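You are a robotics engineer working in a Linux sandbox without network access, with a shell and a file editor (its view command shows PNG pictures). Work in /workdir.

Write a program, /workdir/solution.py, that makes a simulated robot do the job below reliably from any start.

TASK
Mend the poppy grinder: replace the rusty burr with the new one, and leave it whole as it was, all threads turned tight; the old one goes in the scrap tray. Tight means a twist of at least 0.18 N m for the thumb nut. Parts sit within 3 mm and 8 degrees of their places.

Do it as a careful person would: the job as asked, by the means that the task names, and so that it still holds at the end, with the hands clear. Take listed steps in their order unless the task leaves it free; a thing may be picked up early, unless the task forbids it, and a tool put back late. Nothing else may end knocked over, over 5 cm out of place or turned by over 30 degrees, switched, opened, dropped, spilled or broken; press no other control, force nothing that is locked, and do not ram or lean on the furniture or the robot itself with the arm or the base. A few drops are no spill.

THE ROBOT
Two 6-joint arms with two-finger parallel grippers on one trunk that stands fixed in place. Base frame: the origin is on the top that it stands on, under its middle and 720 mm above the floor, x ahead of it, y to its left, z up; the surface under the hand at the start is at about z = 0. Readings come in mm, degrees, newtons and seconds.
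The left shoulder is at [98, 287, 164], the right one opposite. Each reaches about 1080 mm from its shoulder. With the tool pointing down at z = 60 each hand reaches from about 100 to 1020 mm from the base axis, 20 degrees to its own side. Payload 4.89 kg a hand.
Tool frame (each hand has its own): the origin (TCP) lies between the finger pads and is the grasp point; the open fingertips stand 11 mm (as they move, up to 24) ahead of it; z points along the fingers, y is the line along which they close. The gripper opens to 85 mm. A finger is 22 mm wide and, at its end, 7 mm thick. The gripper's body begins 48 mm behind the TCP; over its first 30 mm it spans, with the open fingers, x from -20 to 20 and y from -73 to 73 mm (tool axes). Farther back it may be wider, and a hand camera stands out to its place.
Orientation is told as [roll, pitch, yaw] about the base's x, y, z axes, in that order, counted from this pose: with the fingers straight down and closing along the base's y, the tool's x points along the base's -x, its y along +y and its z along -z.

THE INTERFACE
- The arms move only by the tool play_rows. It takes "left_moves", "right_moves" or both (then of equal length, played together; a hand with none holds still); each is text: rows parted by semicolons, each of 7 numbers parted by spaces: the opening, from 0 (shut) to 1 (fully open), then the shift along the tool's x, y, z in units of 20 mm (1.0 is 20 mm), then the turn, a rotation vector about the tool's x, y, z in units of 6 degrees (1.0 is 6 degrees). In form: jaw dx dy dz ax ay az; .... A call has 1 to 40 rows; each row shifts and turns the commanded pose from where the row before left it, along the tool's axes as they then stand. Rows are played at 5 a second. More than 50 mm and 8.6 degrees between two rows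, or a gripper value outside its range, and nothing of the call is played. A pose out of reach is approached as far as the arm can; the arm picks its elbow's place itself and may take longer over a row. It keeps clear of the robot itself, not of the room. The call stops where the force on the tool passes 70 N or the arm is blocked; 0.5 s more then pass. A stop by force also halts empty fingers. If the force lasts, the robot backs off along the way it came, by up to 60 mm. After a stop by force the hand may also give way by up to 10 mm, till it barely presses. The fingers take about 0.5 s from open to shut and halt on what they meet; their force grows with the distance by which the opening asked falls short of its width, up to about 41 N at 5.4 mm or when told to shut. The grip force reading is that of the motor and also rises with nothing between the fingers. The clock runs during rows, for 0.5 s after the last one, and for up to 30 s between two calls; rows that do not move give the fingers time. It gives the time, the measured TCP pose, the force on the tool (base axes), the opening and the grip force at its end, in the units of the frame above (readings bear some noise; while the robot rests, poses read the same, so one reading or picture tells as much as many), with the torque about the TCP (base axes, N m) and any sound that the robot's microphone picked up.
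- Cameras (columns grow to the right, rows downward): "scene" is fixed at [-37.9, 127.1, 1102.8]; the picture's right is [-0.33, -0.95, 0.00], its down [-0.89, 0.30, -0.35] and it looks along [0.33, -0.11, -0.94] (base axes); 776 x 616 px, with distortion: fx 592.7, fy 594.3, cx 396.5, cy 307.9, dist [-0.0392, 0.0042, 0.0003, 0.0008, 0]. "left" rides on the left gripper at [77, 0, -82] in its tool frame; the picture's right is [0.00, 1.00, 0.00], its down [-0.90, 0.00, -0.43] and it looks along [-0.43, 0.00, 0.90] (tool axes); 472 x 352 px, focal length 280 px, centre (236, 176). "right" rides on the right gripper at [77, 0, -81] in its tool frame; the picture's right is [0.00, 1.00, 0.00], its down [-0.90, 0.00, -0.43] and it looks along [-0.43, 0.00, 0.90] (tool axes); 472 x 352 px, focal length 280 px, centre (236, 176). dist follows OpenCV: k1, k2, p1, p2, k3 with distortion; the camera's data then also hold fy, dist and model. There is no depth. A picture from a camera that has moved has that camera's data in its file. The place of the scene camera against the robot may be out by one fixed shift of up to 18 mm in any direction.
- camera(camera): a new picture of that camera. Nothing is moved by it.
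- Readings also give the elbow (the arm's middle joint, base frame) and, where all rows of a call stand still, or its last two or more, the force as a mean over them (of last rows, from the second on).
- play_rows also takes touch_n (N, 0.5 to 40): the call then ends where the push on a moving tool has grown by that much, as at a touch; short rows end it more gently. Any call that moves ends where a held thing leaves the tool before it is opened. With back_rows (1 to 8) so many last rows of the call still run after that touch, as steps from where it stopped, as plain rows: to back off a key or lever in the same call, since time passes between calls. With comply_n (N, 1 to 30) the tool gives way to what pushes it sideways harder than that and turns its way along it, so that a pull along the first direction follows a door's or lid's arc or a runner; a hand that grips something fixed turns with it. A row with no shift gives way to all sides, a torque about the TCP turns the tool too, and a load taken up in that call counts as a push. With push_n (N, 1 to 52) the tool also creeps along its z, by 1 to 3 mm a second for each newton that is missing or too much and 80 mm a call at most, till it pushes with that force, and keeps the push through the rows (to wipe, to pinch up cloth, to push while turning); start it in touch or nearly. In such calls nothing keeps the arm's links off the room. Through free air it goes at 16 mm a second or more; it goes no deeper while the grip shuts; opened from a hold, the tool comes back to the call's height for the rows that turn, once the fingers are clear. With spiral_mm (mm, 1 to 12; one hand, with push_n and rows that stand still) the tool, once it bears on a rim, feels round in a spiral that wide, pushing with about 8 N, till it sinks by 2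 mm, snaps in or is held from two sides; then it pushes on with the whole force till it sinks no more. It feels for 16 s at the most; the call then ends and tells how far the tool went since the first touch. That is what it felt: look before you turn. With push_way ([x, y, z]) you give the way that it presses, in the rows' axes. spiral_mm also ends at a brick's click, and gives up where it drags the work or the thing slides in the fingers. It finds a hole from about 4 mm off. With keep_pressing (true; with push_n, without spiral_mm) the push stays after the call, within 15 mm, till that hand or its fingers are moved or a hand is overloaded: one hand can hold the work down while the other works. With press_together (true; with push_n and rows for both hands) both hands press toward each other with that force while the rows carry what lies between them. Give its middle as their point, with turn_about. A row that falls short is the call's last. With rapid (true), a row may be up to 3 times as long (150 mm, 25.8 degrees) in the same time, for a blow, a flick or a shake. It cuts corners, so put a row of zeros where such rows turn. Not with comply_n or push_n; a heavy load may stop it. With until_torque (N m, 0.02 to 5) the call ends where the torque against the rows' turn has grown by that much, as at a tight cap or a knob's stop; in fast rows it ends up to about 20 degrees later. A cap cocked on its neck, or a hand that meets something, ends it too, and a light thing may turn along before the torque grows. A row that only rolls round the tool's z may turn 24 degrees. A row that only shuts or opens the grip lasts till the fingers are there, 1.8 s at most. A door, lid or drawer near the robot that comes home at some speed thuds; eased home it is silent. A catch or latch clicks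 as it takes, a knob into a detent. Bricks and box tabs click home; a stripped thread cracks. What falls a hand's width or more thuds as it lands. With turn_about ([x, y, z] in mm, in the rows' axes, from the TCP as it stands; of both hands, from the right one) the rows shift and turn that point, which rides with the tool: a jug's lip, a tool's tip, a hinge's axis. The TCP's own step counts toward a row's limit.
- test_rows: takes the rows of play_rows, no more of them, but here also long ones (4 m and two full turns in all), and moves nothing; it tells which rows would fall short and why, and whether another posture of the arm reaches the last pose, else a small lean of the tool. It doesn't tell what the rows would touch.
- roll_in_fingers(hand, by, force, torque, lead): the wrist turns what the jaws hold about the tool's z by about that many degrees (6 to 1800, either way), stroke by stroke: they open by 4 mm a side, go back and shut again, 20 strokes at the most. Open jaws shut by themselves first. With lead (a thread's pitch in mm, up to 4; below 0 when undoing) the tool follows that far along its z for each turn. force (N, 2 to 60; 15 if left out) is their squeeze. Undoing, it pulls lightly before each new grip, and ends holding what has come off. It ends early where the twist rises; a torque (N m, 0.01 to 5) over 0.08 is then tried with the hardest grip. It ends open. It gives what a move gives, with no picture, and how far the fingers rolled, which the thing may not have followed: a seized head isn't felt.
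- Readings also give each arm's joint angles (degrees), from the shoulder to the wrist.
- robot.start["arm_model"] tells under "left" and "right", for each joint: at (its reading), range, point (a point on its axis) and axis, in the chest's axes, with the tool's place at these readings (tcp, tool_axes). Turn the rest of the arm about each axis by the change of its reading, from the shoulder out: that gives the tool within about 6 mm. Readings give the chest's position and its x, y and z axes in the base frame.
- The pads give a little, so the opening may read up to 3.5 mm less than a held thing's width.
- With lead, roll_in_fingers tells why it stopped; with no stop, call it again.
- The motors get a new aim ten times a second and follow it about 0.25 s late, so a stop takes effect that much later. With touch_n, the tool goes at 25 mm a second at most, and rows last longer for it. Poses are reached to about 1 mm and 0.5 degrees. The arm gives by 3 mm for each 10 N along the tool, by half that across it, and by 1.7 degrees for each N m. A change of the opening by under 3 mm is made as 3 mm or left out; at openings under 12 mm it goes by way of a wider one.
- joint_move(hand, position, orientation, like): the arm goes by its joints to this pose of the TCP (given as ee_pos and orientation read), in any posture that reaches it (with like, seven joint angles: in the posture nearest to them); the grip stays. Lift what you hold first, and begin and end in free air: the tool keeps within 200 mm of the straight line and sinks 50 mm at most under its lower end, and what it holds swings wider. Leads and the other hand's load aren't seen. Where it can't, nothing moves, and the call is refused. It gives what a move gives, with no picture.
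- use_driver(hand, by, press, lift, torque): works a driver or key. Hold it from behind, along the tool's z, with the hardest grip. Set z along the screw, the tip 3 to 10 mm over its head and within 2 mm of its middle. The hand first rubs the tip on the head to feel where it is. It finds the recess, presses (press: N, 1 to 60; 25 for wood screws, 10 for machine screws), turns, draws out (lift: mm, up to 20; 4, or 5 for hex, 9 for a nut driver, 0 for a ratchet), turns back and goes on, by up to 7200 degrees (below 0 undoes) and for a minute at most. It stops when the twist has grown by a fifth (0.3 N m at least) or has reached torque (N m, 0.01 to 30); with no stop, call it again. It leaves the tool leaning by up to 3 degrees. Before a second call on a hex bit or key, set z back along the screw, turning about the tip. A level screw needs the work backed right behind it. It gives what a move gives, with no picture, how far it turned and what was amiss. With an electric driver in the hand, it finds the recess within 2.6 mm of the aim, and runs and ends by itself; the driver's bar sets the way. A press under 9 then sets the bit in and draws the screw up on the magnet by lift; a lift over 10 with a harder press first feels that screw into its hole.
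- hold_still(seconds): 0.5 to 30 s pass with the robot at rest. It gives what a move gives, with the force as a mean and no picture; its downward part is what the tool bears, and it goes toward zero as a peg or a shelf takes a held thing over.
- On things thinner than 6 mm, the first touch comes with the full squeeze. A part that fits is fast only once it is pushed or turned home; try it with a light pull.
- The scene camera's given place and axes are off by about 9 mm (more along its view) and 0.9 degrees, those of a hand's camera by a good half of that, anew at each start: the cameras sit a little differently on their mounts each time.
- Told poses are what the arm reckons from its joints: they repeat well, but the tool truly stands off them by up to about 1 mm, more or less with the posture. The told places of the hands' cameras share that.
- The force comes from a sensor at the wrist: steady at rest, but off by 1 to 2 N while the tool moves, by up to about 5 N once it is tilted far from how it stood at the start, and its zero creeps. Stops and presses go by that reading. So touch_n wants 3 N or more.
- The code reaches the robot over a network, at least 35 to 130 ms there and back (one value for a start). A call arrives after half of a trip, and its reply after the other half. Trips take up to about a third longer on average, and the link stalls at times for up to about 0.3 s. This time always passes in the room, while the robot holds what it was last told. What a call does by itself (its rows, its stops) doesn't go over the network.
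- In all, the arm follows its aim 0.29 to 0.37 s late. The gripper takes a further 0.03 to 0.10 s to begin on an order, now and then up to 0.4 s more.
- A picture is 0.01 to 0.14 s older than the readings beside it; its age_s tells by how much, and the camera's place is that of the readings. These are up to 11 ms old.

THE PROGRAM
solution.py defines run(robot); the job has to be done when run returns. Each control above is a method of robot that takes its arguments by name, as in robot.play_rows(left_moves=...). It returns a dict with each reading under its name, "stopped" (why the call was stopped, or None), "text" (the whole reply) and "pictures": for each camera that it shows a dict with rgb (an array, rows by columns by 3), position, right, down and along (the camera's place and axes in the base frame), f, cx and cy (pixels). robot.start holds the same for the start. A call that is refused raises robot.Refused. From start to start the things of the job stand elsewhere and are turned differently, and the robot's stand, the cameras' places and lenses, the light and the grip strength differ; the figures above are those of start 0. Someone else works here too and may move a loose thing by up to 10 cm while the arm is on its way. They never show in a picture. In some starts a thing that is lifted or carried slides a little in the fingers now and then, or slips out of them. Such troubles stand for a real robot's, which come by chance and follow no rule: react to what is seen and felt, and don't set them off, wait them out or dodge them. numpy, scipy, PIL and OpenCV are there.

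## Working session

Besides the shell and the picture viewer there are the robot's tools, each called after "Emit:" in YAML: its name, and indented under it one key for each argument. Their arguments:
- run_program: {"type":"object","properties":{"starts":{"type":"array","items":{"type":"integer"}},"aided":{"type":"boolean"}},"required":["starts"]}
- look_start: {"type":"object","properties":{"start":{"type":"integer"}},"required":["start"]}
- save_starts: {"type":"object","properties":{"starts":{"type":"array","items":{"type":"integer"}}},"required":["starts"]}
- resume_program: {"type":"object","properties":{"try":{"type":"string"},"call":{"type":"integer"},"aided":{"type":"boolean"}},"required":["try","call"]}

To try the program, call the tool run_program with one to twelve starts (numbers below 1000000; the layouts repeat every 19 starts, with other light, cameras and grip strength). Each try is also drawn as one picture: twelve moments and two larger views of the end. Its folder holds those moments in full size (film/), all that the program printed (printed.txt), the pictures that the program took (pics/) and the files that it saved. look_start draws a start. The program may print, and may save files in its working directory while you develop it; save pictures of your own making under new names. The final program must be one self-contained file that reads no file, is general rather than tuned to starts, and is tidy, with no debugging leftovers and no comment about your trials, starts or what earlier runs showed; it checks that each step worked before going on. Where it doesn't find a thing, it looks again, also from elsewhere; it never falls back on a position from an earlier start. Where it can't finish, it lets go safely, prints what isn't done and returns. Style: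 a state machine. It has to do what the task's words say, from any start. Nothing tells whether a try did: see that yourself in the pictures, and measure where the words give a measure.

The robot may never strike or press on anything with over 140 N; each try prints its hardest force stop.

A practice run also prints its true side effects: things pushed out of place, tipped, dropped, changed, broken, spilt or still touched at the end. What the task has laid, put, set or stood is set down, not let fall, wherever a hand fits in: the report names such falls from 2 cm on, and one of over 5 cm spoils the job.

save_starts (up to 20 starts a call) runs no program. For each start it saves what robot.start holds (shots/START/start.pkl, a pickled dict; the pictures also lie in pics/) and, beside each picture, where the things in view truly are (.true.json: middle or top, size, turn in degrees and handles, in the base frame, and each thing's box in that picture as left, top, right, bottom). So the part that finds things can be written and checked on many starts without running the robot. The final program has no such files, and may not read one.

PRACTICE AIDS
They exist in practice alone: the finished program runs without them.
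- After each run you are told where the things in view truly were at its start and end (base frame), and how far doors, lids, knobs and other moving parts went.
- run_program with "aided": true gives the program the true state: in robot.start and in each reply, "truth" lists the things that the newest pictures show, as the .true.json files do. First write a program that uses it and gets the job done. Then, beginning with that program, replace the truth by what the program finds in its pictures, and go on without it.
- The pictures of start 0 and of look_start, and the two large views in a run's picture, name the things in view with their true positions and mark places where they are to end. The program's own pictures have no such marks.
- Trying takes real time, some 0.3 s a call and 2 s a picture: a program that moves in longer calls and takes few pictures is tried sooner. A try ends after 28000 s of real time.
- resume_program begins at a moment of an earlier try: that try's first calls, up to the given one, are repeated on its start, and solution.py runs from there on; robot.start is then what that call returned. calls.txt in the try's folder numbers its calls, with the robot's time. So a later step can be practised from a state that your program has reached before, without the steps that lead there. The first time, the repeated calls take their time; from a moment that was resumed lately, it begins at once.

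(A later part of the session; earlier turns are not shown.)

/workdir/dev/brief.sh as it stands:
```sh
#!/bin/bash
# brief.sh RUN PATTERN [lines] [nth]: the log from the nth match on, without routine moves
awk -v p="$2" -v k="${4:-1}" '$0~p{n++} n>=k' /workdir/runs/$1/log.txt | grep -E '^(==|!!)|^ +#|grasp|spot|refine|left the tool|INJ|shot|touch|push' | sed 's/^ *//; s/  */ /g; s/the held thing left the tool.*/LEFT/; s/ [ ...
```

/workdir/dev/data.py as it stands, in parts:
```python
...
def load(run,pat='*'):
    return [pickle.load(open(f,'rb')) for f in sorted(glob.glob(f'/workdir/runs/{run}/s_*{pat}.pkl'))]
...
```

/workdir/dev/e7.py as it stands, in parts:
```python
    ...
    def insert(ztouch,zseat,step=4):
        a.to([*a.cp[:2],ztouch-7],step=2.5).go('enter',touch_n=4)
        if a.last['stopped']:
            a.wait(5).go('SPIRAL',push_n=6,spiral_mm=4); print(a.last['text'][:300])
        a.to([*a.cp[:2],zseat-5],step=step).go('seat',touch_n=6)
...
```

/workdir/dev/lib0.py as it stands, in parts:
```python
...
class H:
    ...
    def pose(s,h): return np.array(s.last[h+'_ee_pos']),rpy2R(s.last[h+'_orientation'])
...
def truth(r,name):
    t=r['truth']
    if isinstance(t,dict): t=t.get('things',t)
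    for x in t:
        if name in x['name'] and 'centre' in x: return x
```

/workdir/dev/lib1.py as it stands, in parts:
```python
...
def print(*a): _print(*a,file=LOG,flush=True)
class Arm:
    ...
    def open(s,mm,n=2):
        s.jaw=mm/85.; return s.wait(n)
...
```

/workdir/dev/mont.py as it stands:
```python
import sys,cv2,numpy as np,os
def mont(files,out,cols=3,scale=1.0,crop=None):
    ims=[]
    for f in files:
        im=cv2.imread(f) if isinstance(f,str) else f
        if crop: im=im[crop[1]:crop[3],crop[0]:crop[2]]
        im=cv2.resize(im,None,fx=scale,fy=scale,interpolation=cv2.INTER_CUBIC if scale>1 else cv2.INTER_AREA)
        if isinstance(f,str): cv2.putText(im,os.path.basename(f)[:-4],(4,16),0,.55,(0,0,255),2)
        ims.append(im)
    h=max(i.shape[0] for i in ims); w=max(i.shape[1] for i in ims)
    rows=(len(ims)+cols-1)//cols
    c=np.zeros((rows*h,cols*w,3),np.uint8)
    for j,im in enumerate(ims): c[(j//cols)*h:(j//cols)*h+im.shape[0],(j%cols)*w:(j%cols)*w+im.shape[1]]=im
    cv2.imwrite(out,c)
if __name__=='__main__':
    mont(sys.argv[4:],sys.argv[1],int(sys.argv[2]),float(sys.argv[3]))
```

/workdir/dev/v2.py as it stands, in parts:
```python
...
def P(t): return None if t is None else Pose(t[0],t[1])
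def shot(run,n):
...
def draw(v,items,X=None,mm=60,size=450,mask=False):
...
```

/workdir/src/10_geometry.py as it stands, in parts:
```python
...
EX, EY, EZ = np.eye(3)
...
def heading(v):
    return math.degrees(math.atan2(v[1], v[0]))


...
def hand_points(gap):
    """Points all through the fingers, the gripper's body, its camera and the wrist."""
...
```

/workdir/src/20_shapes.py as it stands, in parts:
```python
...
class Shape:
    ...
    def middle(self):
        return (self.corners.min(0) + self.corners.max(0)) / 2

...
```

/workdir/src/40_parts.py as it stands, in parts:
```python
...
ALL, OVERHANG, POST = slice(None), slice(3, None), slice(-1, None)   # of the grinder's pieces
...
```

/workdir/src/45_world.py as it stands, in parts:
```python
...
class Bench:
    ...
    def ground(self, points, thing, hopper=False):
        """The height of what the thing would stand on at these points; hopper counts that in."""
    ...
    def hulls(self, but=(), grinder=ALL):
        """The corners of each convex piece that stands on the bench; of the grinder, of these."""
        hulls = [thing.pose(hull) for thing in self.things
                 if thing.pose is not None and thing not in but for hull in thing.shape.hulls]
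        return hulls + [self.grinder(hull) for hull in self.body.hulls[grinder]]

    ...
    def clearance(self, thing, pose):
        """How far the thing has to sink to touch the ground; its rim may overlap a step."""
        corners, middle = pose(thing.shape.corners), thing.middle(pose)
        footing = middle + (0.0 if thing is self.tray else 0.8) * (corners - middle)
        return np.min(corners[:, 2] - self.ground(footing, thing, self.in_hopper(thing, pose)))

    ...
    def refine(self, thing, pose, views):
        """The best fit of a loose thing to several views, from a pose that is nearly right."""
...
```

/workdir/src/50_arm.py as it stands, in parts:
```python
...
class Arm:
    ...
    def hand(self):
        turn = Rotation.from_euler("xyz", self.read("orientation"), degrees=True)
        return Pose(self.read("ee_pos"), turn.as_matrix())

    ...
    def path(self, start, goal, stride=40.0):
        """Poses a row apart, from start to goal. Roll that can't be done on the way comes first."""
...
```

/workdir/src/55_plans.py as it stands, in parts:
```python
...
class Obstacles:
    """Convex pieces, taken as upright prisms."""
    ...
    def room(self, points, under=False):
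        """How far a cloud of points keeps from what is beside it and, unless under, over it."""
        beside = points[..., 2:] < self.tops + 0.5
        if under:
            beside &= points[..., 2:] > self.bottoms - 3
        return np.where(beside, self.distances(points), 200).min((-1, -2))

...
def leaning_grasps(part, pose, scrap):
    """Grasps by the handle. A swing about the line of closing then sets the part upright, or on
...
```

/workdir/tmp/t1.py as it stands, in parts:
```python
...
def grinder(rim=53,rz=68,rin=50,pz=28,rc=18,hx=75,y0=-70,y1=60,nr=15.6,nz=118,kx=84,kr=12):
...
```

```bash
cd /workdir && grep -n '^!!\|INJ' runs/013_start120/log.txt | cut -c1-120; tail -42 runs/013_start120/log.txt | cut -c1-150
```

```text
76:   INJECTED hopper
77:!! PUT_ASIDE: injected slip
120:   INJECTED any
121:!! PUT_ASIDE: injected slip
198:!! PUT_ASIDE: there is no free spot for the collar
202:!! Not done: the new burr is not in its place; the crank is not in its place; the collar is not in its place; the th
 99 199.5 r3  328.1 44.7 84.2 | -0.1 0.1 -29.9 | F -0.1 0.2 0.1 | Tz 0.03 | g 42.9    
100 201.7 r7  328.0 44.7 54.9 | -0.1 0.1 -29.9 | F 0.0 0.0 -0.2 | Tz 0.01 | g 42.9 touch_n=7   
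101 203.6 r1  328.0 44.7 54.9 | -0.1 0.1 -29.9 | F 0.2 0.1 0.1 | Tz -0.01 | g 23.7    
102 205.4 r5  327.6 44.5 69.2 | -0.1 0.1 -29.9 | F -0.1 0.2 -1.2 | Tz -0.02 | g 23.7    
        # crank 291.0 66.0 46.0 yaw -31.0 tilt 1 [27.0, 65.0]
103   shot 33
       spot_in_hand crank 254.2 87.0 27.3 yaw -29.5 tilt 0.7 s 0.85 e 0.74 c 1.00 v 0.78 err -1.3 0.7 0.1 dyaw 1.5 0.1s
== put_aside crank
104 209.4 r14 271.9 128.7 82.8 | 0.1 -0.2 149.9 | F 0.1 0.5 -0.9 | Tz 0.02 | g 23.7    
        # crank 308.0 106.0 54.0 yaw 148.0 tilt 5 [31.0, 78.0]
105   shot 34
       spot_in_hand crank 342.7 86.1 32.6 yaw 149.5 tilt 4.4 s 0.81 e 0.76 c 1.00 v 0.85 err 0.9 -0.0 0.7 dyaw 1.5 0.1s
106 210.6 r1  271.7 128.9 75.4 | 0.1 -0.2 149.9 | F -0.4 0.6 -1.0 | Tz 0.01 | g 23.7    
107 212.7 r8  271.7 129.2 55.7 | 0.1 0.0 149.9 | F -0.2 0.3 0.4 | Tz 0.0 | g 23.7 touch_n=4 the force on the tool changed by as much  
108 214.8 r5  271.3 129.1 90.9 | 0.0 -0.1 149.9 | F -0.5 0.5 -0.5 | Tz -0.03 | g 42.5    
109 216.6 r5  309.1 106.2 142.6 | 0.1 -0.1 149.9 | F -0.2 0.5 -0.5 | Tz 0.0 | g 85.1    
        # crank 308.0 106.0 31.0 yaw 148.0 tilt 0 [12.0, 50.0]
110   shot 35
       spot crank 343.2 84.7 12.0 yaw 148.9 tilt 0.0 s 0.85 e 0.79 c 0.93 v 1.00 err 0.3 -0.3 0.0 dyaw 0.9 0.1s
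== fetch collar
111 219.1 r7  181.2 119.4 109.4 | 0.1 -0.1 149.9 | F 0.1 0.6 0.1 | Tz 0.0 | g 85.1    
112   shot 36
       spot collar 180.0 124.4 78.6 yaw -125.8 tilt 116.8 s 0.74 e 0.67 c 1.00 v 0.90 err 1.8 0.7 2.7 0.4s
113 222.1 r8  177.4 118.7 103.0 | 0.2 0.3 99.9 | F 0.0 0.3 0.2 | Tz 0.01 | g 85.1    
114   shot 37
       refine collar 179.0 124.8 77.1 yaw -128.0 tilt 116.1 s 0.70 e 0.61 c 1.00 v 0.94 err 0.8 1.2 1.4 0.0s
       grasp collar w 23 lean 10->-10 cost 71 spare 20 aside 0.0 0.0 0.0
115 224.8 r8  174.4 117.3 129.7 | -0.2 -9.7 54.6 | F -0.2 0.3 0.0 | Tz -0.01 | g 42.9    
116 226.2 r3  174.4 117.3 124.9 | -0.2 -9.7 54.6 | F -0.3 0.4 0.0 | Tz -0.02 | g 42.9    
117 227.6 r3  174.3 117.3 124.9 | -0.2 -9.7 54.6 | F -0.3 0.3 0.0 | Tz -0.01 | g 42.9    
118 229.8 r7  174.5 117.3 95.1 | -0.2 -9.7 54.6 | F -0.2 -0.3 0.1 | Tz -0.03 | g 42.9 touch_n=7   
119 231.7 r1  174.5 117.2 95.2 | -0.2 -9.7 54.6 | F -0.7 -0.1 0.5 | Tz -0.04 | g 22.6    
120 233.6 r5  174.3 117.1 109.3 | -0.2 -9.7 54.6 | F -0.3 0.7 -0.2 | Tz -0.05 | g 22.6    
        # collar 176.0 119.0 87.0 yaw -25.0 tilt 119 [71.0, 104.0]
121   shot 38
       spot_in_hand collar 178.9 123.4 91.4 yaw -127.3 tilt 116.1 s 0.36 e 0.57 c 0.06 v 0.68 err -0.4 -0.2 1.6 0.0s
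== put_aside collar
!! PUT_ASIDE: there is no free spot for the collar
== give_up collar
122 253.2 r22 174.4 117.4 95.0 | -0.2 -9.7 54.6 | F -1.5 -0.6 0.7 | Tz -0.02 | g 22.6 touch_n=5 the force on the tool changed by as much  
123 256.4 r11 173.3 116.9 219.9 | -0.2 -9.7 54.6 | F -0.5 0.5 -0.2 | Tz -0.02 | g 43.3    
!! Not done: the new burr is not in its place; the crank is not in its place; the collar is not in its place; the thumb nut is not in its place; the t
```

```bash
cd /workdir && grep -n '^!!\|INJ' runs/013_start123/log.txt | cut -c1-120; dev/brief.sh 013_start123 INJ 70 3 | grep -v 'spot_on_post\|== recover\|== take_stock'
```

```text
184:   INJECTED hopper
185:!! MOUNT: injected slip
315:!! FETCH: the arm fell short of its aim
339:!! FETCH: the arm fell short of its aim
351:!! FETCH: the arm fell short of its aim
431:   INJECTED hopper
432:!! MOUNT: injected slip
468:!! TAKE_OFF: the fingers met something on their way to the crank
488:!! TAKE_OFF: the arm fell short of its aim
491:!! RECOVER: the arm fell short of its aim
512:!! TAKE_OFF: the fingers missed the crank
533:!! TAKE_OFF: the fingers missed the crank
560:!! PUT_ASIDE: stopped in row 11 (right hand): the held thing left the tool; the commanded pose is now the measured o
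621:!! FETCH: there is no way to grip the collar where it lies
644:!! FETCH: the fingers missed the collar
660:!! FETCH: there is no way to grip the collar where it lies
675:!! FETCH: there is no way to grip the collar where it lies
699:!! FETCH: the fingers missed the collar
702:!! Not done: the crank is not in its place; the collar is not in its place; the thumb nut is not in its place; the t
```

```bash
cd /workdir && sed -n '436,545p' runs/013_start123/log.txt | grep -v 'shot\|== recover\|== take_stock' | cut -c1-135 | sed 's/  */ /g'
```

```text
270 525.3 r8 231.2 62.6 199.9 | -0.3 -0.1 6.1 | F 1.0 -0.7 -0.5 | Tz 0.01 | g 49.9 
 # crank 235.0 19.0 93.0 yaw -84.0 tilt 6 [68.0, 117.0]
 # collar 254.0 55.0 75.0 yaw -129.0 tilt 116 [59.0, 90.0]
272 527.5 r7 231.3 62.6 199.7 | 0.2 0.2 96.2 | F 1.2 -0.3 -0.1 | Tz 0.01 | g 49.9 
274 529.3 r3 230.9 62.1 160.0 | 0.2 0.2 96.2 | F 1.0 -0.3 1.1 | Tz 0.03 | g 49.9 
 spot_on_post collar 231.2 61.8 85.1 yaw -83.9 tilt 0.1 s 0.18 e 0.30 c 0.00 v 1.00 err -22.8 6.7 16.4 0.0s
276 531.6 r7 230.9 62.1 159.8 | -0.3 0.1 16.0 | F 0.8 -0.6 0.8 | Tz 0.03 | g 49.9 
 spot_on_post collar 231.1 62.0 86.1 yaw -83.9 tilt 0.0 s 0.17 e 0.29 c 0.00 v 1.00 err -22.9 7.0 17.4 0.0s
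278 533.7 r6 266.0 52.4 131.9 | 0.0 0.3 76.0 | F 0.8 -0.4 0.8 | Tz 0.02 | g 85.1 
 spot collar 259.7 51.2 78.6 yaw 148.5 tilt 117.6 s 0.77 e 0.72 c 1.00 v 0.88 err 1.0 -0.7 0.6 0.4s
280 536.4 r7 254.6 54.2 102.7 | 0.0 0.1 26.0 | F 0.4 0.0 0.4 | Tz 0.01 | g 85.1 
 refine collar 259.8 50.3 80.4 yaw 154.4 tilt 115.0 s 0.76 e 0.71 c 1.00 v 0.82 err 0.9 -1.8 2.7 0.0s
== fetch collar
282 538.7 r7 254.7 52.8 109.4 | 0.0 0.0 55.7 | F 0.8 0.3 0.4 | Tz 0.01 | g 85.1 
 spot collar 261.4 52.1 76.7 yaw 147.8 tilt 115.5 s 0.71 e 0.74 c 0.84 v 0.91 err 2.7 0.3 -1.0 0.4s
284 542.2 r11 256.8 54.9 108.1 | -0.2 0.1 -54.2 | F 0.5 -0.7 0.5 | Tz 0.03 | g 85.1 
 refine collar 260.8 51.3 78.0 yaw 149.5 tilt 115.5 s 0.72 e 0.70 c 0.90 v 0.76 err 2.1 -0.6 0.3 0.0s
== take_off crank
286 546.2 r12 231.2 62.3 159.5 | 0.1 0.2 96.1 | F 1.2 -0.4 0.0 | Tz 0.01 | g 49.9 
 spot_on_post crank 230.9 61.6 79.7 yaw -84.2 tilt 3.8 s 0.81 e 0.69 c 1.00 v 0.87 err 0.2 0.9 3.0 dyaw -0.2 0.1s
288 547.7 r3 231.3 62.3 137.0 | 0.1 0.2 95.6 | F 0.7 -0.5 1.1 | Tz 0.02 | g 49.9 
289 549.1 r3 231.2 62.3 131.9 | 0.2 0.2 95.6 | F 1.1 0.0 0.9 | Tz 0.02 | g 49.9 
290 551.8 r7 232.4 63.1 105.3 | -0.5 0.2 95.6 | F 1.7 -0.5 1.9 | Tz 0.02 | g 50.4 touch_n=7 the force on the tool changed by as much 
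!! TAKE_OFF: the fingers met something on their way to the crank
291 554.1 r7 232.1 63.1 175.4 | -0.5 0.1 95.6 | F 0.7 -0.2 0.1 | Tz 0.0 | g 70.4 
292 556.2 r7 230.9 61.9 199.9 | 0.1 0.0 6.6 | F 0.7 0.1 -0.2 | Tz 0.01 | g 50.4 
 # collar 254.0 55.0 74.0 yaw -125.0 tilt 119 [58.0, 90.0]
294 558.5 r7 230.9 61.9 199.7 | 0.2 0.0 96.4 | F 0.5 -0.3 0.4 | Tz 0.01 | g 50.4 
296 560.2 r3 231.2 62.0 159.9 | 0.2 0.0 96.4 | F 0.6 -0.6 1.1 | Tz 0.02 | g 50.4 
 spot_on_post crank 231.0 61.7 79.7 yaw -84.1 tilt 4.4 s 0.80 e 0.67 c 1.00 v 0.87 err 0.4 0.8 2.5 dyaw -0.1 0.1s
== take_off crank
298 561.8 r3 231.2 62.0 159.9 | 0.2 0.0 95.9 | F 0.7 -0.4 1.0 | Tz 0.02 | g 50.4 
 spot_on_post crank 230.8 61.6 79.8 yaw -84.1 tilt 4.1 s 0.81 e 0.69 c 1.00 v 0.87 err 0.2 0.9 2.9 dyaw -0.1 0.1s
300 563.3 r3 231.1 62.0 137.0 | 0.2 0.0 95.9 | F 0.3 0.2 1.2 | Tz 0.02 | g 50.4 
301 564.6 r3 231.2 62.1 131.6 | 0.2 0.0 95.9 | F 0.7 -0.2 1.2 | Tz 0.03 | g 50.4 
302 566.8 r7 232.2 62.5 104.6 | -0.2 -0.1 95.9 | F 1.9 -0.5 6.6 | Tz 0.02 | g 50.8 touch_n=7 
303 568.3 r1 227.7 63.0 113.7 | -0.5 -0.2 96.0 | F -14.7 -5.6 30.9 | Tz -0.01 | g 20.0 
!! TAKE_OFF: the arm fell short of its aim
304 571.7 r7 231.2 62.1 168.2 | 0.0 0.1 96.1 | F 1.1 -0.6 -0.3 | Tz 0.01 | g 44.9 
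!! RECOVER: the arm fell short of its aim
305 573.2 r3 231.5 62.3 179.8 | 0.0 0.1 96.1 | F 0.7 -0.2 0.2 | Tz 0.0 | g 64.9 
306 575.4 r7 231.2 62.2 200.0 | -0.1 0.1 6.5 | F 0.5 -0.6 0.4 | Tz 0.0 | g 49.9 
 # crank 237.0 20.0 93.0 yaw -83.0 tilt 6 [68.0, 118.0]
308 577.6 r7 231.5 62.0 199.8 | 0.3 -0.1 96.2 | F 1.1 0.0 0.1 | Tz 0.0 | g 49.9 
310 579.4 r3 231.9 62.4 159.6 | 0.3 -0.1 96.2 | F 0.4 -0.5 0.4 | Tz 0.02 | g 49.9 
 spot_on_post crank 231.6 61.7 79.9 yaw -82.7 tilt 4.0 s 0.83 e 0.71 c 1.00 v 0.87 err -0.1 0.1 3.0 dyaw 0.3 0.1s
== take_off crank
312 581.0 r3 231.9 62.4 159.7 | 0.3 -0.1 97.2 | F 0.8 -0.3 0.1 | Tz 0.03 | g 49.9 
 spot_on_post crank 231.7 61.9 79.9 yaw -82.7 tilt 4.1 s 0.81 e 0.69 c 1.00 v 0.87 err 0.1 0.3 2.9 dyaw 0.3 0.1s
314 582.5 r3 231.9 62.4 137.1 | 0.3 -0.1 97.2 | F 0.6 0.0 0.6 | Tz 0.02 | g 49.9 
315 583.9 r3 231.9 62.6 131.8 | 0.3 -0.1 97.2 | F 0.5 0.0 0.7 | Tz 0.02 | g 49.9 
316 585.2 r3 231.3 61.9 131.8 | 0.3 -0.1 97.2 | F 0.5 -0.5 0.6 | Tz 0.02 | g 49.9 
317 587.3 r7 232.1 62.5 104.5 | -0.2 -0.2 97.2 | F 1.8 -0.7 7.3 | Tz 0.02 | g 50.4 touch_n=7 
318 588.7 r1 227.9 62.7 113.7 | -0.3 -0.4 97.2 | F -14.7 -5.1 31.3 | Tz -0.05 | g 20.0 
!! TAKE_OFF: the fingers missed the crank
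319 591.8 r7 231.5 61.3 172.3 | 0.3 -0.1 97.2 | F 0.9 0.0 -0.2 | Tz 0.01 | g 44.9 
320 594.0 r7 232.2 62.0 200.2 | 0.2 0.2 6.3 | F 0.4 -0.2 -0.2 | Tz 0.01 | g 49.9 
 # crank 238.0 20.0 93.0 yaw -81.0 tilt 6 [68.0, 118.0]
322 596.2 r7 232.2 62.1 200.1 | 0.3 -0.1 96.2 | F 0.4 -0.9 -0.3 | Tz 0.01 | g 49.9 
324 598.0 r3 231.9 62.2 159.9 | 0.3 -0.1 96.2 | F 0.5 -0.1 1.0 | Tz 0.02 | g 49.9 
 spot_on_post crank 231.6 61.8 79.1 yaw -80.5 tilt 2.9 s 0.83 e 0.71 c 1.00 v 0.86 err 0.3 0.7 3.1 dyaw 0.5 0.1s
== take_off crank
326 599.5 r3 231.9 62.1 159.8 | 0.3 -0.1 99.4 | F 0.3 -0.4 0.8 | Tz 0.02 | g 49.9 
 spot_on_post crank 231.8 61.9 79.8 yaw -80.7 tilt 3.7 s 0.81 e 0.68 c 1.00 v 0.87 err 0.5 0.5 3.1 dyaw 0.3 0.1s
328 601.1 r3 232.0 62.6 136.7 | 0.3 -0.1 99.4 | F 0.4 -0.5 0.9 | Tz 0.04 | g 49.9 
329 602.5 r3 232.0 62.3 131.2 | 0.3 -0.1 99.4 | F 0.7 -0.2 0.8 | Tz 0.03 | g 49.9 
330 603.8 r3 231.2 61.6 132.6 | 0.3 -0.1 99.4 | F 0.6 0.2 0.4 | Tz 0.01 | g 49.9 
331 605.9 r7 232.2 62.4 104.8 | -0.1 -0.1 99.4 | F 1.4 -0.2 5.6 | Tz 0.02 | g 50.4 touch_n=7 
332 607.2 r1 227.4 62.7 114.1 | -0.1 -0.4 99.3 | F -16.6 -4.2 30.7 | Tz 0.0 | g 18.4 
!! TAKE_OFF: the fingers missed the crank
333 610.4 r7 230.7 61.8 172.4 | 0.1 -0.4 99.3 | F 1.0 -0.4 0.1 | Tz 0.0 | g 44.9 
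334 612.5 r7 232.4 61.7 200.4 | 0.3 0.2 6.1 | F 0.9 -0.2 0.0 | Tz 0.0 | g 49.9 
 # crank 237.0 20.0 93.0 yaw -82.0 tilt 6 [68.0, 118.0]
336 614.8 r7 232.4 61.8 200.3 | 0.2 -0.2 96.0 | F 0.2 0.3 0.1 | Tz 0.01 | g 49.9 
338 616.6 r3 231.8 62.1 159.9 | 0.2 -0.3 96.0 | F 1.0 -0.3 0.8 | Tz 0.01 | g 49.9 
 spot_on_post crank 231.5 62.0 79.5 yaw -82.2 tilt 3.7 s 0.82 e 0.69 c 1.00 v 0.87 err 0.4 0.6 2.8 dyaw -0.2 0.2s
== take_off crank
```

```bash
cd /workdir && sed -n '610,662p' runs/013_start123/log.txt | grep -v '== recover\|== take_stock' | cut -c1-135 | sed 's/  */ /g'; grep -n '^!!\|INJ' runs/013_start122/log.txt | cut -c1-120
```

```text
 spot crank 337.9 18.7 12.0 yaw -0.2 tilt 0.0 s 0.82 e 0.75 c 0.91 v 1.00 err -1.4 -0.4 0.0 dyaw -0.2 0.2s
== fetch collar
381 676.5 r6 256.3 53.9 102.6 | 0.1 -0.2 179.8 | F 0.6 -0.5 0.1 | Tz 0.02 | g 85.1 
382 shot 122
 spot collar 259.2 40.7 82.3 yaw 78.8 tilt 101.0 s 0.66 e 0.53 c 1.00 v 1.00 err 10.4 0.8 6.1 0.4s
383 679.8 r10 260.6 46.5 102.5 | 0.3 -0.1 100.1 | F 0.4 -0.1 0.7 | Tz 0.01 | g 85.1 
384 shot 123
 refine collar 252.4 38.7 75.2 yaw 83.1 tilt 104.5 s 0.50 e 0.35 c 0.98 v 0.85 err 3.1 -1.3 -1.4 0.1s
385 682.7 r10 260.6 46.3 102.6 | -0.1 0.1 19.8 | F 0.6 0.0 0.7 | Tz 0.02 | g 85.1 
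386 shot 124
 refine collar 251.0 38.9 74.2 yaw 82.7 tilt 106.6 s 0.58 e 0.50 c 0.99 v 0.96 err 1.9 -1.1 -2.6 0.1s
!! FETCH: there is no way to grip the collar where it lies
387 685.3 r7 260.7 46.4 173.1 | -0.1 0.0 19.9 | F 0.3 -0.4 -0.7 | Tz 0.01 | g 85.1 
388 686.8 r4 231.6 61.7 200.2 | -0.2 0.0 6.6 | F 0.9 -0.1 0.0 | Tz 0.0 | g 50.4 
389 shot 125
390 689.1 r7 231.7 61.8 200.1 | -0.1 0.0 96.6 | F 1.0 -0.2 -0.2 | Tz 0.0 | g 50.4 
391 shot 126
== fetch collar
392 691.3 r5 252.0 44.8 102.8 | 0.1 0.2 96.5 | F 0.9 -0.2 0.3 | Tz 0.02 | g 85.1 
393 shot 127
 spot collar 250.9 39.2 85.6 yaw 90.2 tilt 149.2 s 0.69 e 0.54 c 1.00 v 0.92 err 1.2 -3.6 5.2 0.4s
394 694.5 r10 251.5 42.2 108.7 | -0.1 0.0 16.7 | F 0.2 -0.4 1.2 | Tz 0.01 | g 85.1 
395 shot 128
 refine collar 250.7 43.0 81.8 yaw 101.4 tilt 153.9 s 0.56 e 0.34 c 0.99 v 0.92 err 0.7 -0.2 1.1 0.1s
396 697.7 r11 251.4 42.1 102.9 | 0.0 -0.1 -93.5 | F 0.4 -0.8 0.3 | Tz 0.04 | g 85.1 
397 shot 129
 refine collar 251.0 38.8 85.8 yaw 99.8 tilt 145.5 s 0.59 e 0.50 c 0.82 v 0.95 err 1.0 -3.6 5.6 0.0s
 grasp collar w 23 lean 5->-5 cost 90 spare 20 aside 0.0 0.0 0.0
398 700.4 r6 251.2 37.7 135.6 | -0.2 -5.0 -89.2 | F 0.4 -0.3 0.2 | Tz 0.0 | g 42.8 
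399 701.7 r3 251.3 37.7 130.4 | -0.2 -5.0 -89.2 | F 0.4 -0.3 0.4 | Tz 0.02 | g 42.8 
400 703.8 r7 250.9 37.6 100.4 | -0.2 -5.0 -89.2 | F 0.6 -0.4 0.2 | Tz 0.02 | g 42.8 touch_n=7 
401 705.6 r1 250.6 38.2 103.0 | -0.3 -4.8 -89.1 | F -2.6 0.9 6.7 | Tz 0.02 | g 20.5 
!! FETCH: the fingers missed the collar
402 708.4 r7 251.1 37.6 170.3 | 0.0 -5.0 -89.2 | F 0.9 0.0 -0.5 | Tz 0.0 | g 45.3 
403 710.8 r8 231.7 61.6 199.9 | 0.0 0.1 6.5 | F 0.9 -0.4 0.1 | Tz 0.02 | g 49.9 
 # collar 250.0 47.0 74.0 yaw 15.0 tilt 72 [56.0, 92.0]
404 shot 130
405 713.0 r7 231.8 61.5 199.8 | 0.1 0.1 96.4 | F 0.8 -0.3 -0.1 | Tz 0.0 | g 49.9 
406 shot 131
== fetch collar
407 715.2 r5 250.9 42.2 102.6 | 0.1 0.1 96.3 | F 1.1 -0.2 0.6 | Tz 0.02 | g 85.1 
408 shot 132
 spot collar 249.6 38.4 78.8 yaw 83.4 tilt 102.9 s 0.74 e 0.69 c 0.96 v 0.78 err 0.3 -2.5 3.4 0.4s
409 718.5 r10 250.3 44.3 103.3 | -0.1 0.1 16.6 | F 1.1 -0.2 0.7 | Tz 0.01 | g 85.1 
410 shot 133
 refine collar 250.0 40.0 77.4 yaw 87.5 tilt 108.1 s 0.74 e 0.68 c 0.97 v 0.96 err 0.4 -1.0 1.5 0.1s
!! FETCH: there is no way to grip the collar where it lies
411 721.4 r7 250.6 44.5 172.7 | 0.0 0.1 16.6 | F 0.7 -0.1 -0.3 | Tz 0.01 | g 85.1 
77:   INJECTED hopper
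78:!! PUT_ASIDE: injected slip
216:   INJECTED any
217:!! MOUNT: injected slip
350:   INJECTED hopper
351:!! MOUNT: injected slip
418:!! TAKE_STOCK: the arm fell short of its aim
488:!! FETCH: the arm fell short of its aim
550:!! FETCH: the arm fell short of its aim
591:!! TAKE_OFF: the fingers missed the crank
780:!! Done: the new burr is in, the thumb nut is tightened to 0.28 N m and the rusty burr is in the scrap tray.
```

```bash
cd /workdir && cat > tmp/a4.py <<'E'
import sys; sys.path.insert(0,'dev')
from v2 import *
b,v2=shot('013_start123',133); _,v1=shot('013_start123',132); t=b.collar
g=b.refine(t,t.pose,[v1,v2]); pose=g.pose
print(t.middle(pose)-b.grinder.p, heading(pose.axis), pose.tilt, b.clearance(t,pose))
obst=Obstacles(b.hulls([t],POST))
for gr in leaning_grasps(t,pose,False):
    if gr.cost<70 or gr.lean%10: continue
    o=[]
    for spare in (20,9,5):
        pts=gr.hand(np.vstack([hand_points(round(gr.width+e)) for e in (0,spare)]))
        sunk=max(0,np.max(b.ground(pts,t,True)+.8-pts[:,2])); o+=[sunk,obst.room(pts+sunk*EZ)]
    print(round(gr.hand.yaw),gr.lean,np.round(o,1))
ims=[draw(v,[],t.middle(pose),45,400,False) for v in (v1,v2,shot('013_start123',129)[1])]
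ims2=[draw(v,[(t.shape,pose)],t.middle(pose),45,400,True) for v in (v1,v2,shot('013_start123',129)[1])]
cv2.imwrite('tmp/o.png',np.vstack([np.hstack(ims),np.hstack(ims2)]))
E
python3 tmp/a4.py
```

```text
[ 19.06648006 -15.94928297  75.49124371] 86.08206100955701 108.0601884346965 -0.4534091689119819
86 -30 [13.3 -7.4 13.9 -7.5 13.1 -7.4]
86 -20 [11.9 -7.2 13.2 -7.2 12.5 -7.2]
86 -10 [10.5 -6.3 11.6 -6.3 11.4 -6.3]
86 0 [ 9.1 -8.8  9.7 -8.8 10.  -8.8]
86 10 [10.3 -7.4  8.6 -7.3  7.9 -7.1]
86 20 [11.9 -5.9 10.3 -6.7  9.5 -6.7]
86 30 [13.3 -5.8 11.8 -7.4 10.9 -7.4]
86 40 [14.3 -7.4 12.9 -7.8 12.1 -7.4]
86 50 [14.9 -7.2 13.7 -7.7 12.9 -7.2]
-94 -30 [13.3 -5.8 11.8 -7.4 10.9 -7.4]
-94 -20 [11.9 -5.9 10.3 -6.7  9.5 -6.7]
-94 -10 [10.3 -7.4  8.6 -7.3  7.9 -7.1]
-94 0 [ 9.1 -8.8  9.7 -8.8 10.  -8.8]
-94 10 [10.5 -6.3 11.6 -6.3 11.4 -6.3]
-94 20 [11.9 -7.2 13.2 -7.2 12.5 -7.2]
-94 30 [13.3 -7.4 13.9 -7.5 13.1 -7.4]
-94 40 [14.1 -3.5 14.2 -3.5 13.4 -3.5]
-94 50 [14.3 -2.9 14.2 -3.8 13.3 -3.8]
```

View /workdir/tmp/o.png

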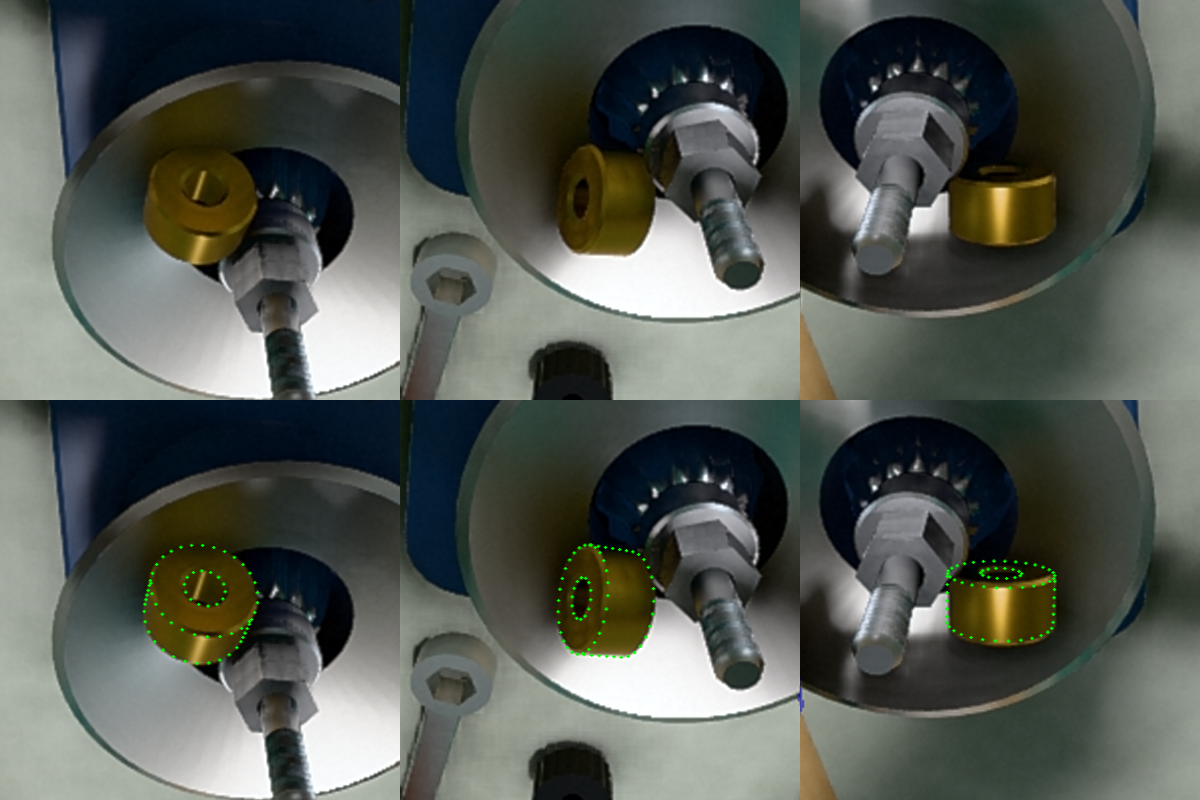

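```bash
cd /workdir && dev/brief.sh 013_start122 INJ 22 3 | grep -v '== recover\|== take_stock'; grep -n '# crank\|^==' runs/013_start122/log.txt | tail -22 | cut -c1-80; cat > tmp/a5.py <<'E'
import sys; sys.path.insert(0,'dev')
from v2 import *
run=sys.argv[1]; name=sys.argv[2]; ims=[]
for n in map(int,sys.argv[3:]):
    b,v=shot(run,n); X=v.truth[name]['centre'] if name in v.truth else X
    ims.append(draw(v,[],X,55,300,True))
mont(ims,'tmp/o.png',4)
E
python3 tmp/a5.py 013_start122 'thumb nut' 71 72 73 74 75 76 77 78
```

```text
INJECTED hopper
!! MOUNT: injected slip
# nut 273.0 36.0 74.0 yaw 149.0 tilt 153 [60.0, 89.0]
[69] spot_on_post thumb nut 249.5 49.4 102.5 yaw -89.8 tilt 0.1 s 0.11 e 0.17 c 0.02 v 1.00 err -23.6 13.4 36.6
[70] spot_on_post thumb nut 249.6 48.9 103.8 yaw -89.8 tilt 0.2 s 0.21 e 0.22 c 0.20 v 1.00 err -23.4 12.9 37.9
[71] spot thumb nut 274.4 32.6 76.4 yaw -100.1 tilt 32.1 s 0.60 e 0.41 c 1.00 v 0.93 err 0.7 -7.7 9.3
[72] refine thumb nut 274.4 35.9 71.1 yaw -100.1 tilt 32.1 s 0.51 e 0.31 c 0.98 v 0.82 err 0.6 -4.3 4.0
[73] refine thumb nut 273.1 29.7 70.1 yaw -100.1 tilt 1.2 s 0.52 e 0.29 c 0.96 v 0.88 err 0.2 -6.5 4.2
[74] spot thumb nut 220.9 13.3 41.6 yaw -138.4 tilt 90.0 s 0.51 e 0.27 c 0.92 v 1.00 err -58.1 -28.0 -32.4
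[75] spot thumb nut 220.5 20.7 41.6 yaw -144.7 tilt 90.0 s 0.58 e 0.33 c 1.00 v 1.00 err -59.1 -20.0 -32.4
[76] spot thumb nut 276.1 34.9 70.6 yaw -159.5 tilt 31.1 s 0.69 e 0.55 c 0.99 v 0.77 err -0.8 -2.7 3.5
[77] spot thumb nut 279.1 33.4 73.3 yaw -140.4 tilt 31.6 s 0.63 e 0.46 c 0.98 v 0.94 err 2.8 -5.2 6.2
[78] refine thumb nut 274.7 30.0 89.7 yaw 89.3 tilt 176.4 s 0.48 e 0.24 c 0.96 v 0.81 err 1.3 -5.8 7.6
[79] refine thumb nut 282.9 37.3 63.7 yaw -139.8 tilt 32.7 s 0.52 e 0.38 c 0.97 v 1.00 err 6.7 -1.6 -3.5
[80] spot thumb nut 235.9 3.1 41.6 yaw -114.4 tilt 90.0 s 0.49 e 0.36 c 0.74 v 0.79 err -40.5 -40.3 -32.4
[81] spot thumb nut 230.9 5.0 25.6 yaw 0.0 tilt 0.0 s 0.53 e 0.24 c 0.97 v 0.90 err -42.1 -31.0 -40.3
[82] spot thumb nut -15.1 -9.9 16.0 yaw -63.9 tilt 90.0 s 0.63 e 0.41 c 1.00 v 1.00 err -284.6 -53.1 -58.0
[83] spot thumb nut 255.0 0.9 41.6 yaw -177.8 tilt 90.0 s 0.57 e 0.34 c 0.97 v 1.00 err -26.0 -35.4 -32.4
[84] spot thumb nut 228.7 -0.7 25.6 yaw 0.0 tilt 0.0 s 0.52 e 0.21 c 0.99 v 0.96 err -44.3 -36.7 -40.3
[85] spot thumb nut 287.6 -1.6 41.6 yaw 146.4 tilt 90.0 s 0.58 e 0.35 c 0.97 v 0.93 err 7.9 -33.1 -32.4
596:        # crank 245.0 7.0 93.0 yaw -96.0 tilt 5 [69.0, 117.0]
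604:== take_off crank
614:        # crank 245.0 6.0 140.0 yaw -96.0 tilt 5 [116.0, 164.0]
618:== put_aside crank
620:        # crank 433.0 56.0 62.0 yaw -91.0 tilt 5 [38.0, 86.0]
627:        # crank 433.0 57.0 31.0 yaw -91.0 tilt 0 [12.0, 50.0]
630:== fetch thumb nut
647:== put_aside thumb nut
659:== fetch crank
671:        # crank 433.0 57.0 46.0 yaw -91.0 tilt 0 [27.0, 65.0]
674:== mount crank
676:        # crank 246.0 9.0 144.0 yaw -95.0 tilt 0 [125.0, 163.0]
685:        # crank 245.0 7.0 93.0 yaw -96.0 tilt 5 [69.0, 118.0]
688:== fetch collar
704:== mount collar
717:== fetch thumb nut
733:== mount thumb nut
741:== start_thread thumb nut
744:== screw_down thumb nut
757:== tighten thumb nut
761:== inspect thumb nut
763:        # crank 245.0 8.0 96.0 yaw -96.0 tilt 0 [77.0, 115.0]
```

View /workdir/tmp/o.png

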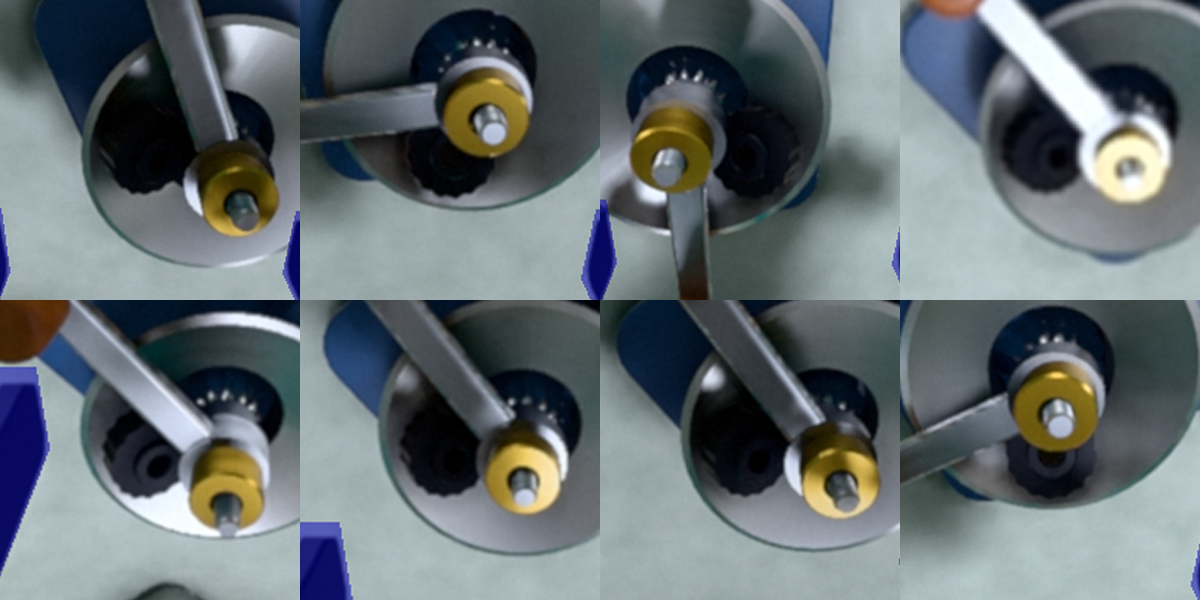

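```bash
cd /workdir && cat > tmp/a6.py <<'E'
import sys; sys.path.insert(0,'dev')
from v2 import *
run='013_start122'; last=None
N=len(glob.glob('runs/%s/v_*.pkl'%run))
for n in range(8,N+1):
    d=pickle.load(open('/workdir/runs/%s/v_%03d.pkl'%(run,n),'rb')); g=P(d['grinder'])
    tr=[t for t in d['truth'] if t['name']=='poppy grinder']
    key=(tuple(g.p.round(1)),round(g.yaw,1),tr and (tr[0]['centre'],tr[0]['yaw']))
    if tr and key!=last: print(n,d['state'],key); last=key
E
python3 tmp/a6.py; grep -n 'grinder' runs/013_start122/log.txt | head -3; sed -n 583,600p runs/013_start122/log.txt | cut -c1-130
```

```text
8 unscrew ((np.float64(249.4), np.float64(49.1), np.float64(0.0)), -89.4, ([244.0, 49.0, 62.0], -90.0))
28:   grinder 249.4 49.1 0.0 -89.4 crank -89.8 lens -5.2 0.8 -4.5 -0.1 0.5 -0.7
370 590.1 r9  249.9 49.4 161.0 | 0.2 0.4 90.2 | F 0.6 0.6 -0.1 | Tz 0.01 | g 50.4    
371   shot 134
       spot_on_post crank 249.5 49.1 79.3 yaw -89.3 tilt 5.3 s 0.75 e 0.58 c 1.00 v 0.93 err 1.2 -0.3 1.5 dyaw 0.7 0.1s
372 591.6 r3  250.2 49.4 138.1 | 0.2 0.4 90.7 | F 0.0 0.6 -0.3 | Tz 0.03 | g 50.4    
373 592.9 r3  250.1 49.6 132.6 | 0.2 0.4 90.7 | F 0.2 0.7 -0.2 | Tz 0.03 | g 50.4    
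374 594.1 r3  249.4 49.3 132.7 | 0.2 0.4 90.7 | F 0.3 0.9 -0.3 | Tz 0.03 | g 50.4    
375 596.2 r7  250.2 49.5 104.3 | -0.2 0.4 90.7 | F 0.9 1.0 4.8 | Tz 0.04 | g 50.8 touch_n=7   
376 597.7 r1  246.4 50.5 112.8 | -0.3 -0.2 90.5 | F -14.3 0.4 29.0 | Tz 0.05 | g 21.6    
!! TAKE_OFF: the fingers missed the crank
== recover crank
377 600.8 r7  249.6 49.0 172.2 | 0.1 0.2 90.5 | F 0.5 0.7 -0.6 | Tz 0.02 | g 45.2    
== take_stock crank
378 602.9 r7  249.7 49.5 201.2 | -0.1 0.4 0.3 | F 0.3 0.7 -0.8 | Tz 0.0 | g 50.0    
        # crank 245.0 7.0 93.0 yaw -96.0 tilt 5 [69.0, 117.0]
        # nut 270.0 33.0 74.0 yaw 133.0 tilt 149 [58.0, 90.0]
379   shot 135
380 605.0 r7  250.3 49.8 200.9 | 0.0 0.3 90.3 | F 0.4 0.7 -0.7 | Tz 0.02 | g 50.0    
381   shot 136
```

```bash
cd /workdir && sed -n 674,688p runs/013_start122/log.txt | cut -c1-140; sed -n 761,772p runs/013_start122/log.txt | grep spot_on| cut -c1-140; for r in runs/01[23]_*; do awk '/== mount crank/{f=1} /== (fetch|rec)/{f=0} f&&/touch_n=5/{a=$10; getline; if($3!="r5")print FILENAME, a, $3, $10} f&&/spot_on_post crank/{print "   seen", $7}' $r/log.txt; done | grep -A1 runs | grep -v '^--' | paste - - | head -20
```

```text
== mount crank
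428 675.7 r12 250.0 50.1 149.6 | -0.2 0.2 85.3 | F 0.2 0.7 -1.5 | Tz 0.02 | g 31.2    
        # crank 246.0 9.0 144.0 yaw -95.0 tilt 0 [125.0, 163.0]
429   shot 150
       spot_in_hand crank 249.5 49.7 125.1 yaw -95.0 tilt 1.7 s 0.85 e 0.74 c 1.00 v 0.77 err 0.4 0.6 1.1 dyaw -0.0 0.1s
430 677.1 r3  250.3 50.2 142.4 | -0.2 0.2 85.3 | F 0.3 0.8 -1.0 | Tz 0.03 | g 31.2    
431 678.4 r3  249.4 49.6 143.1 | -0.2 0.2 85.3 | F 0.4 0.8 -1.1 | Tz 0.04 | g 31.2    
432 682.3 r16 249.8 49.1 101.8 | -0.2 0.2 85.3 | F 0.7 0.6 0.3 | Tz 0.01 | g 31.2 touch_n=5 the force on the tool changed by as much  
433 683.6 r3  249.6 49.0 101.9 | -0.1 0.2 90.8 | F 0.3 0.1 -0.1 | Tz 0.03 | g 31.2    
434 685.4 r5  249.4 48.8 136.7 | -0.1 0.2 90.8 | F 0.0 0.3 -0.9 | Tz 0.01 | g 50.4    
435 686.9 r4  249.2 48.8 160.0 | 0.1 -0.3 90.3 | F 0.2 0.7 -0.8 | Tz 0.01 | g 50.4    
        # crank 245.0 7.0 93.0 yaw -96.0 tilt 5 [69.0, 118.0]
436   shot 151
       spot_on_post crank 249.7 49.1 78.7 yaw -95.4 tilt 5.9 s 0.77 e 0.61 c 1.00 v 0.94 err 0.9 -0.2 0.4 dyaw 0.6 0.1s
== fetch collar
       spot_on_post crank 249.3 49.4 77.9 yaw -95.3 tilt 1.3 s 0.63 e 0.53 c 0.79 v 0.95 err 0.9 1.1 1.5 dyaw 0.7 0.1s
runs/013_start122/log.txt 85.3 r3 90.8	   seen -95.4
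```

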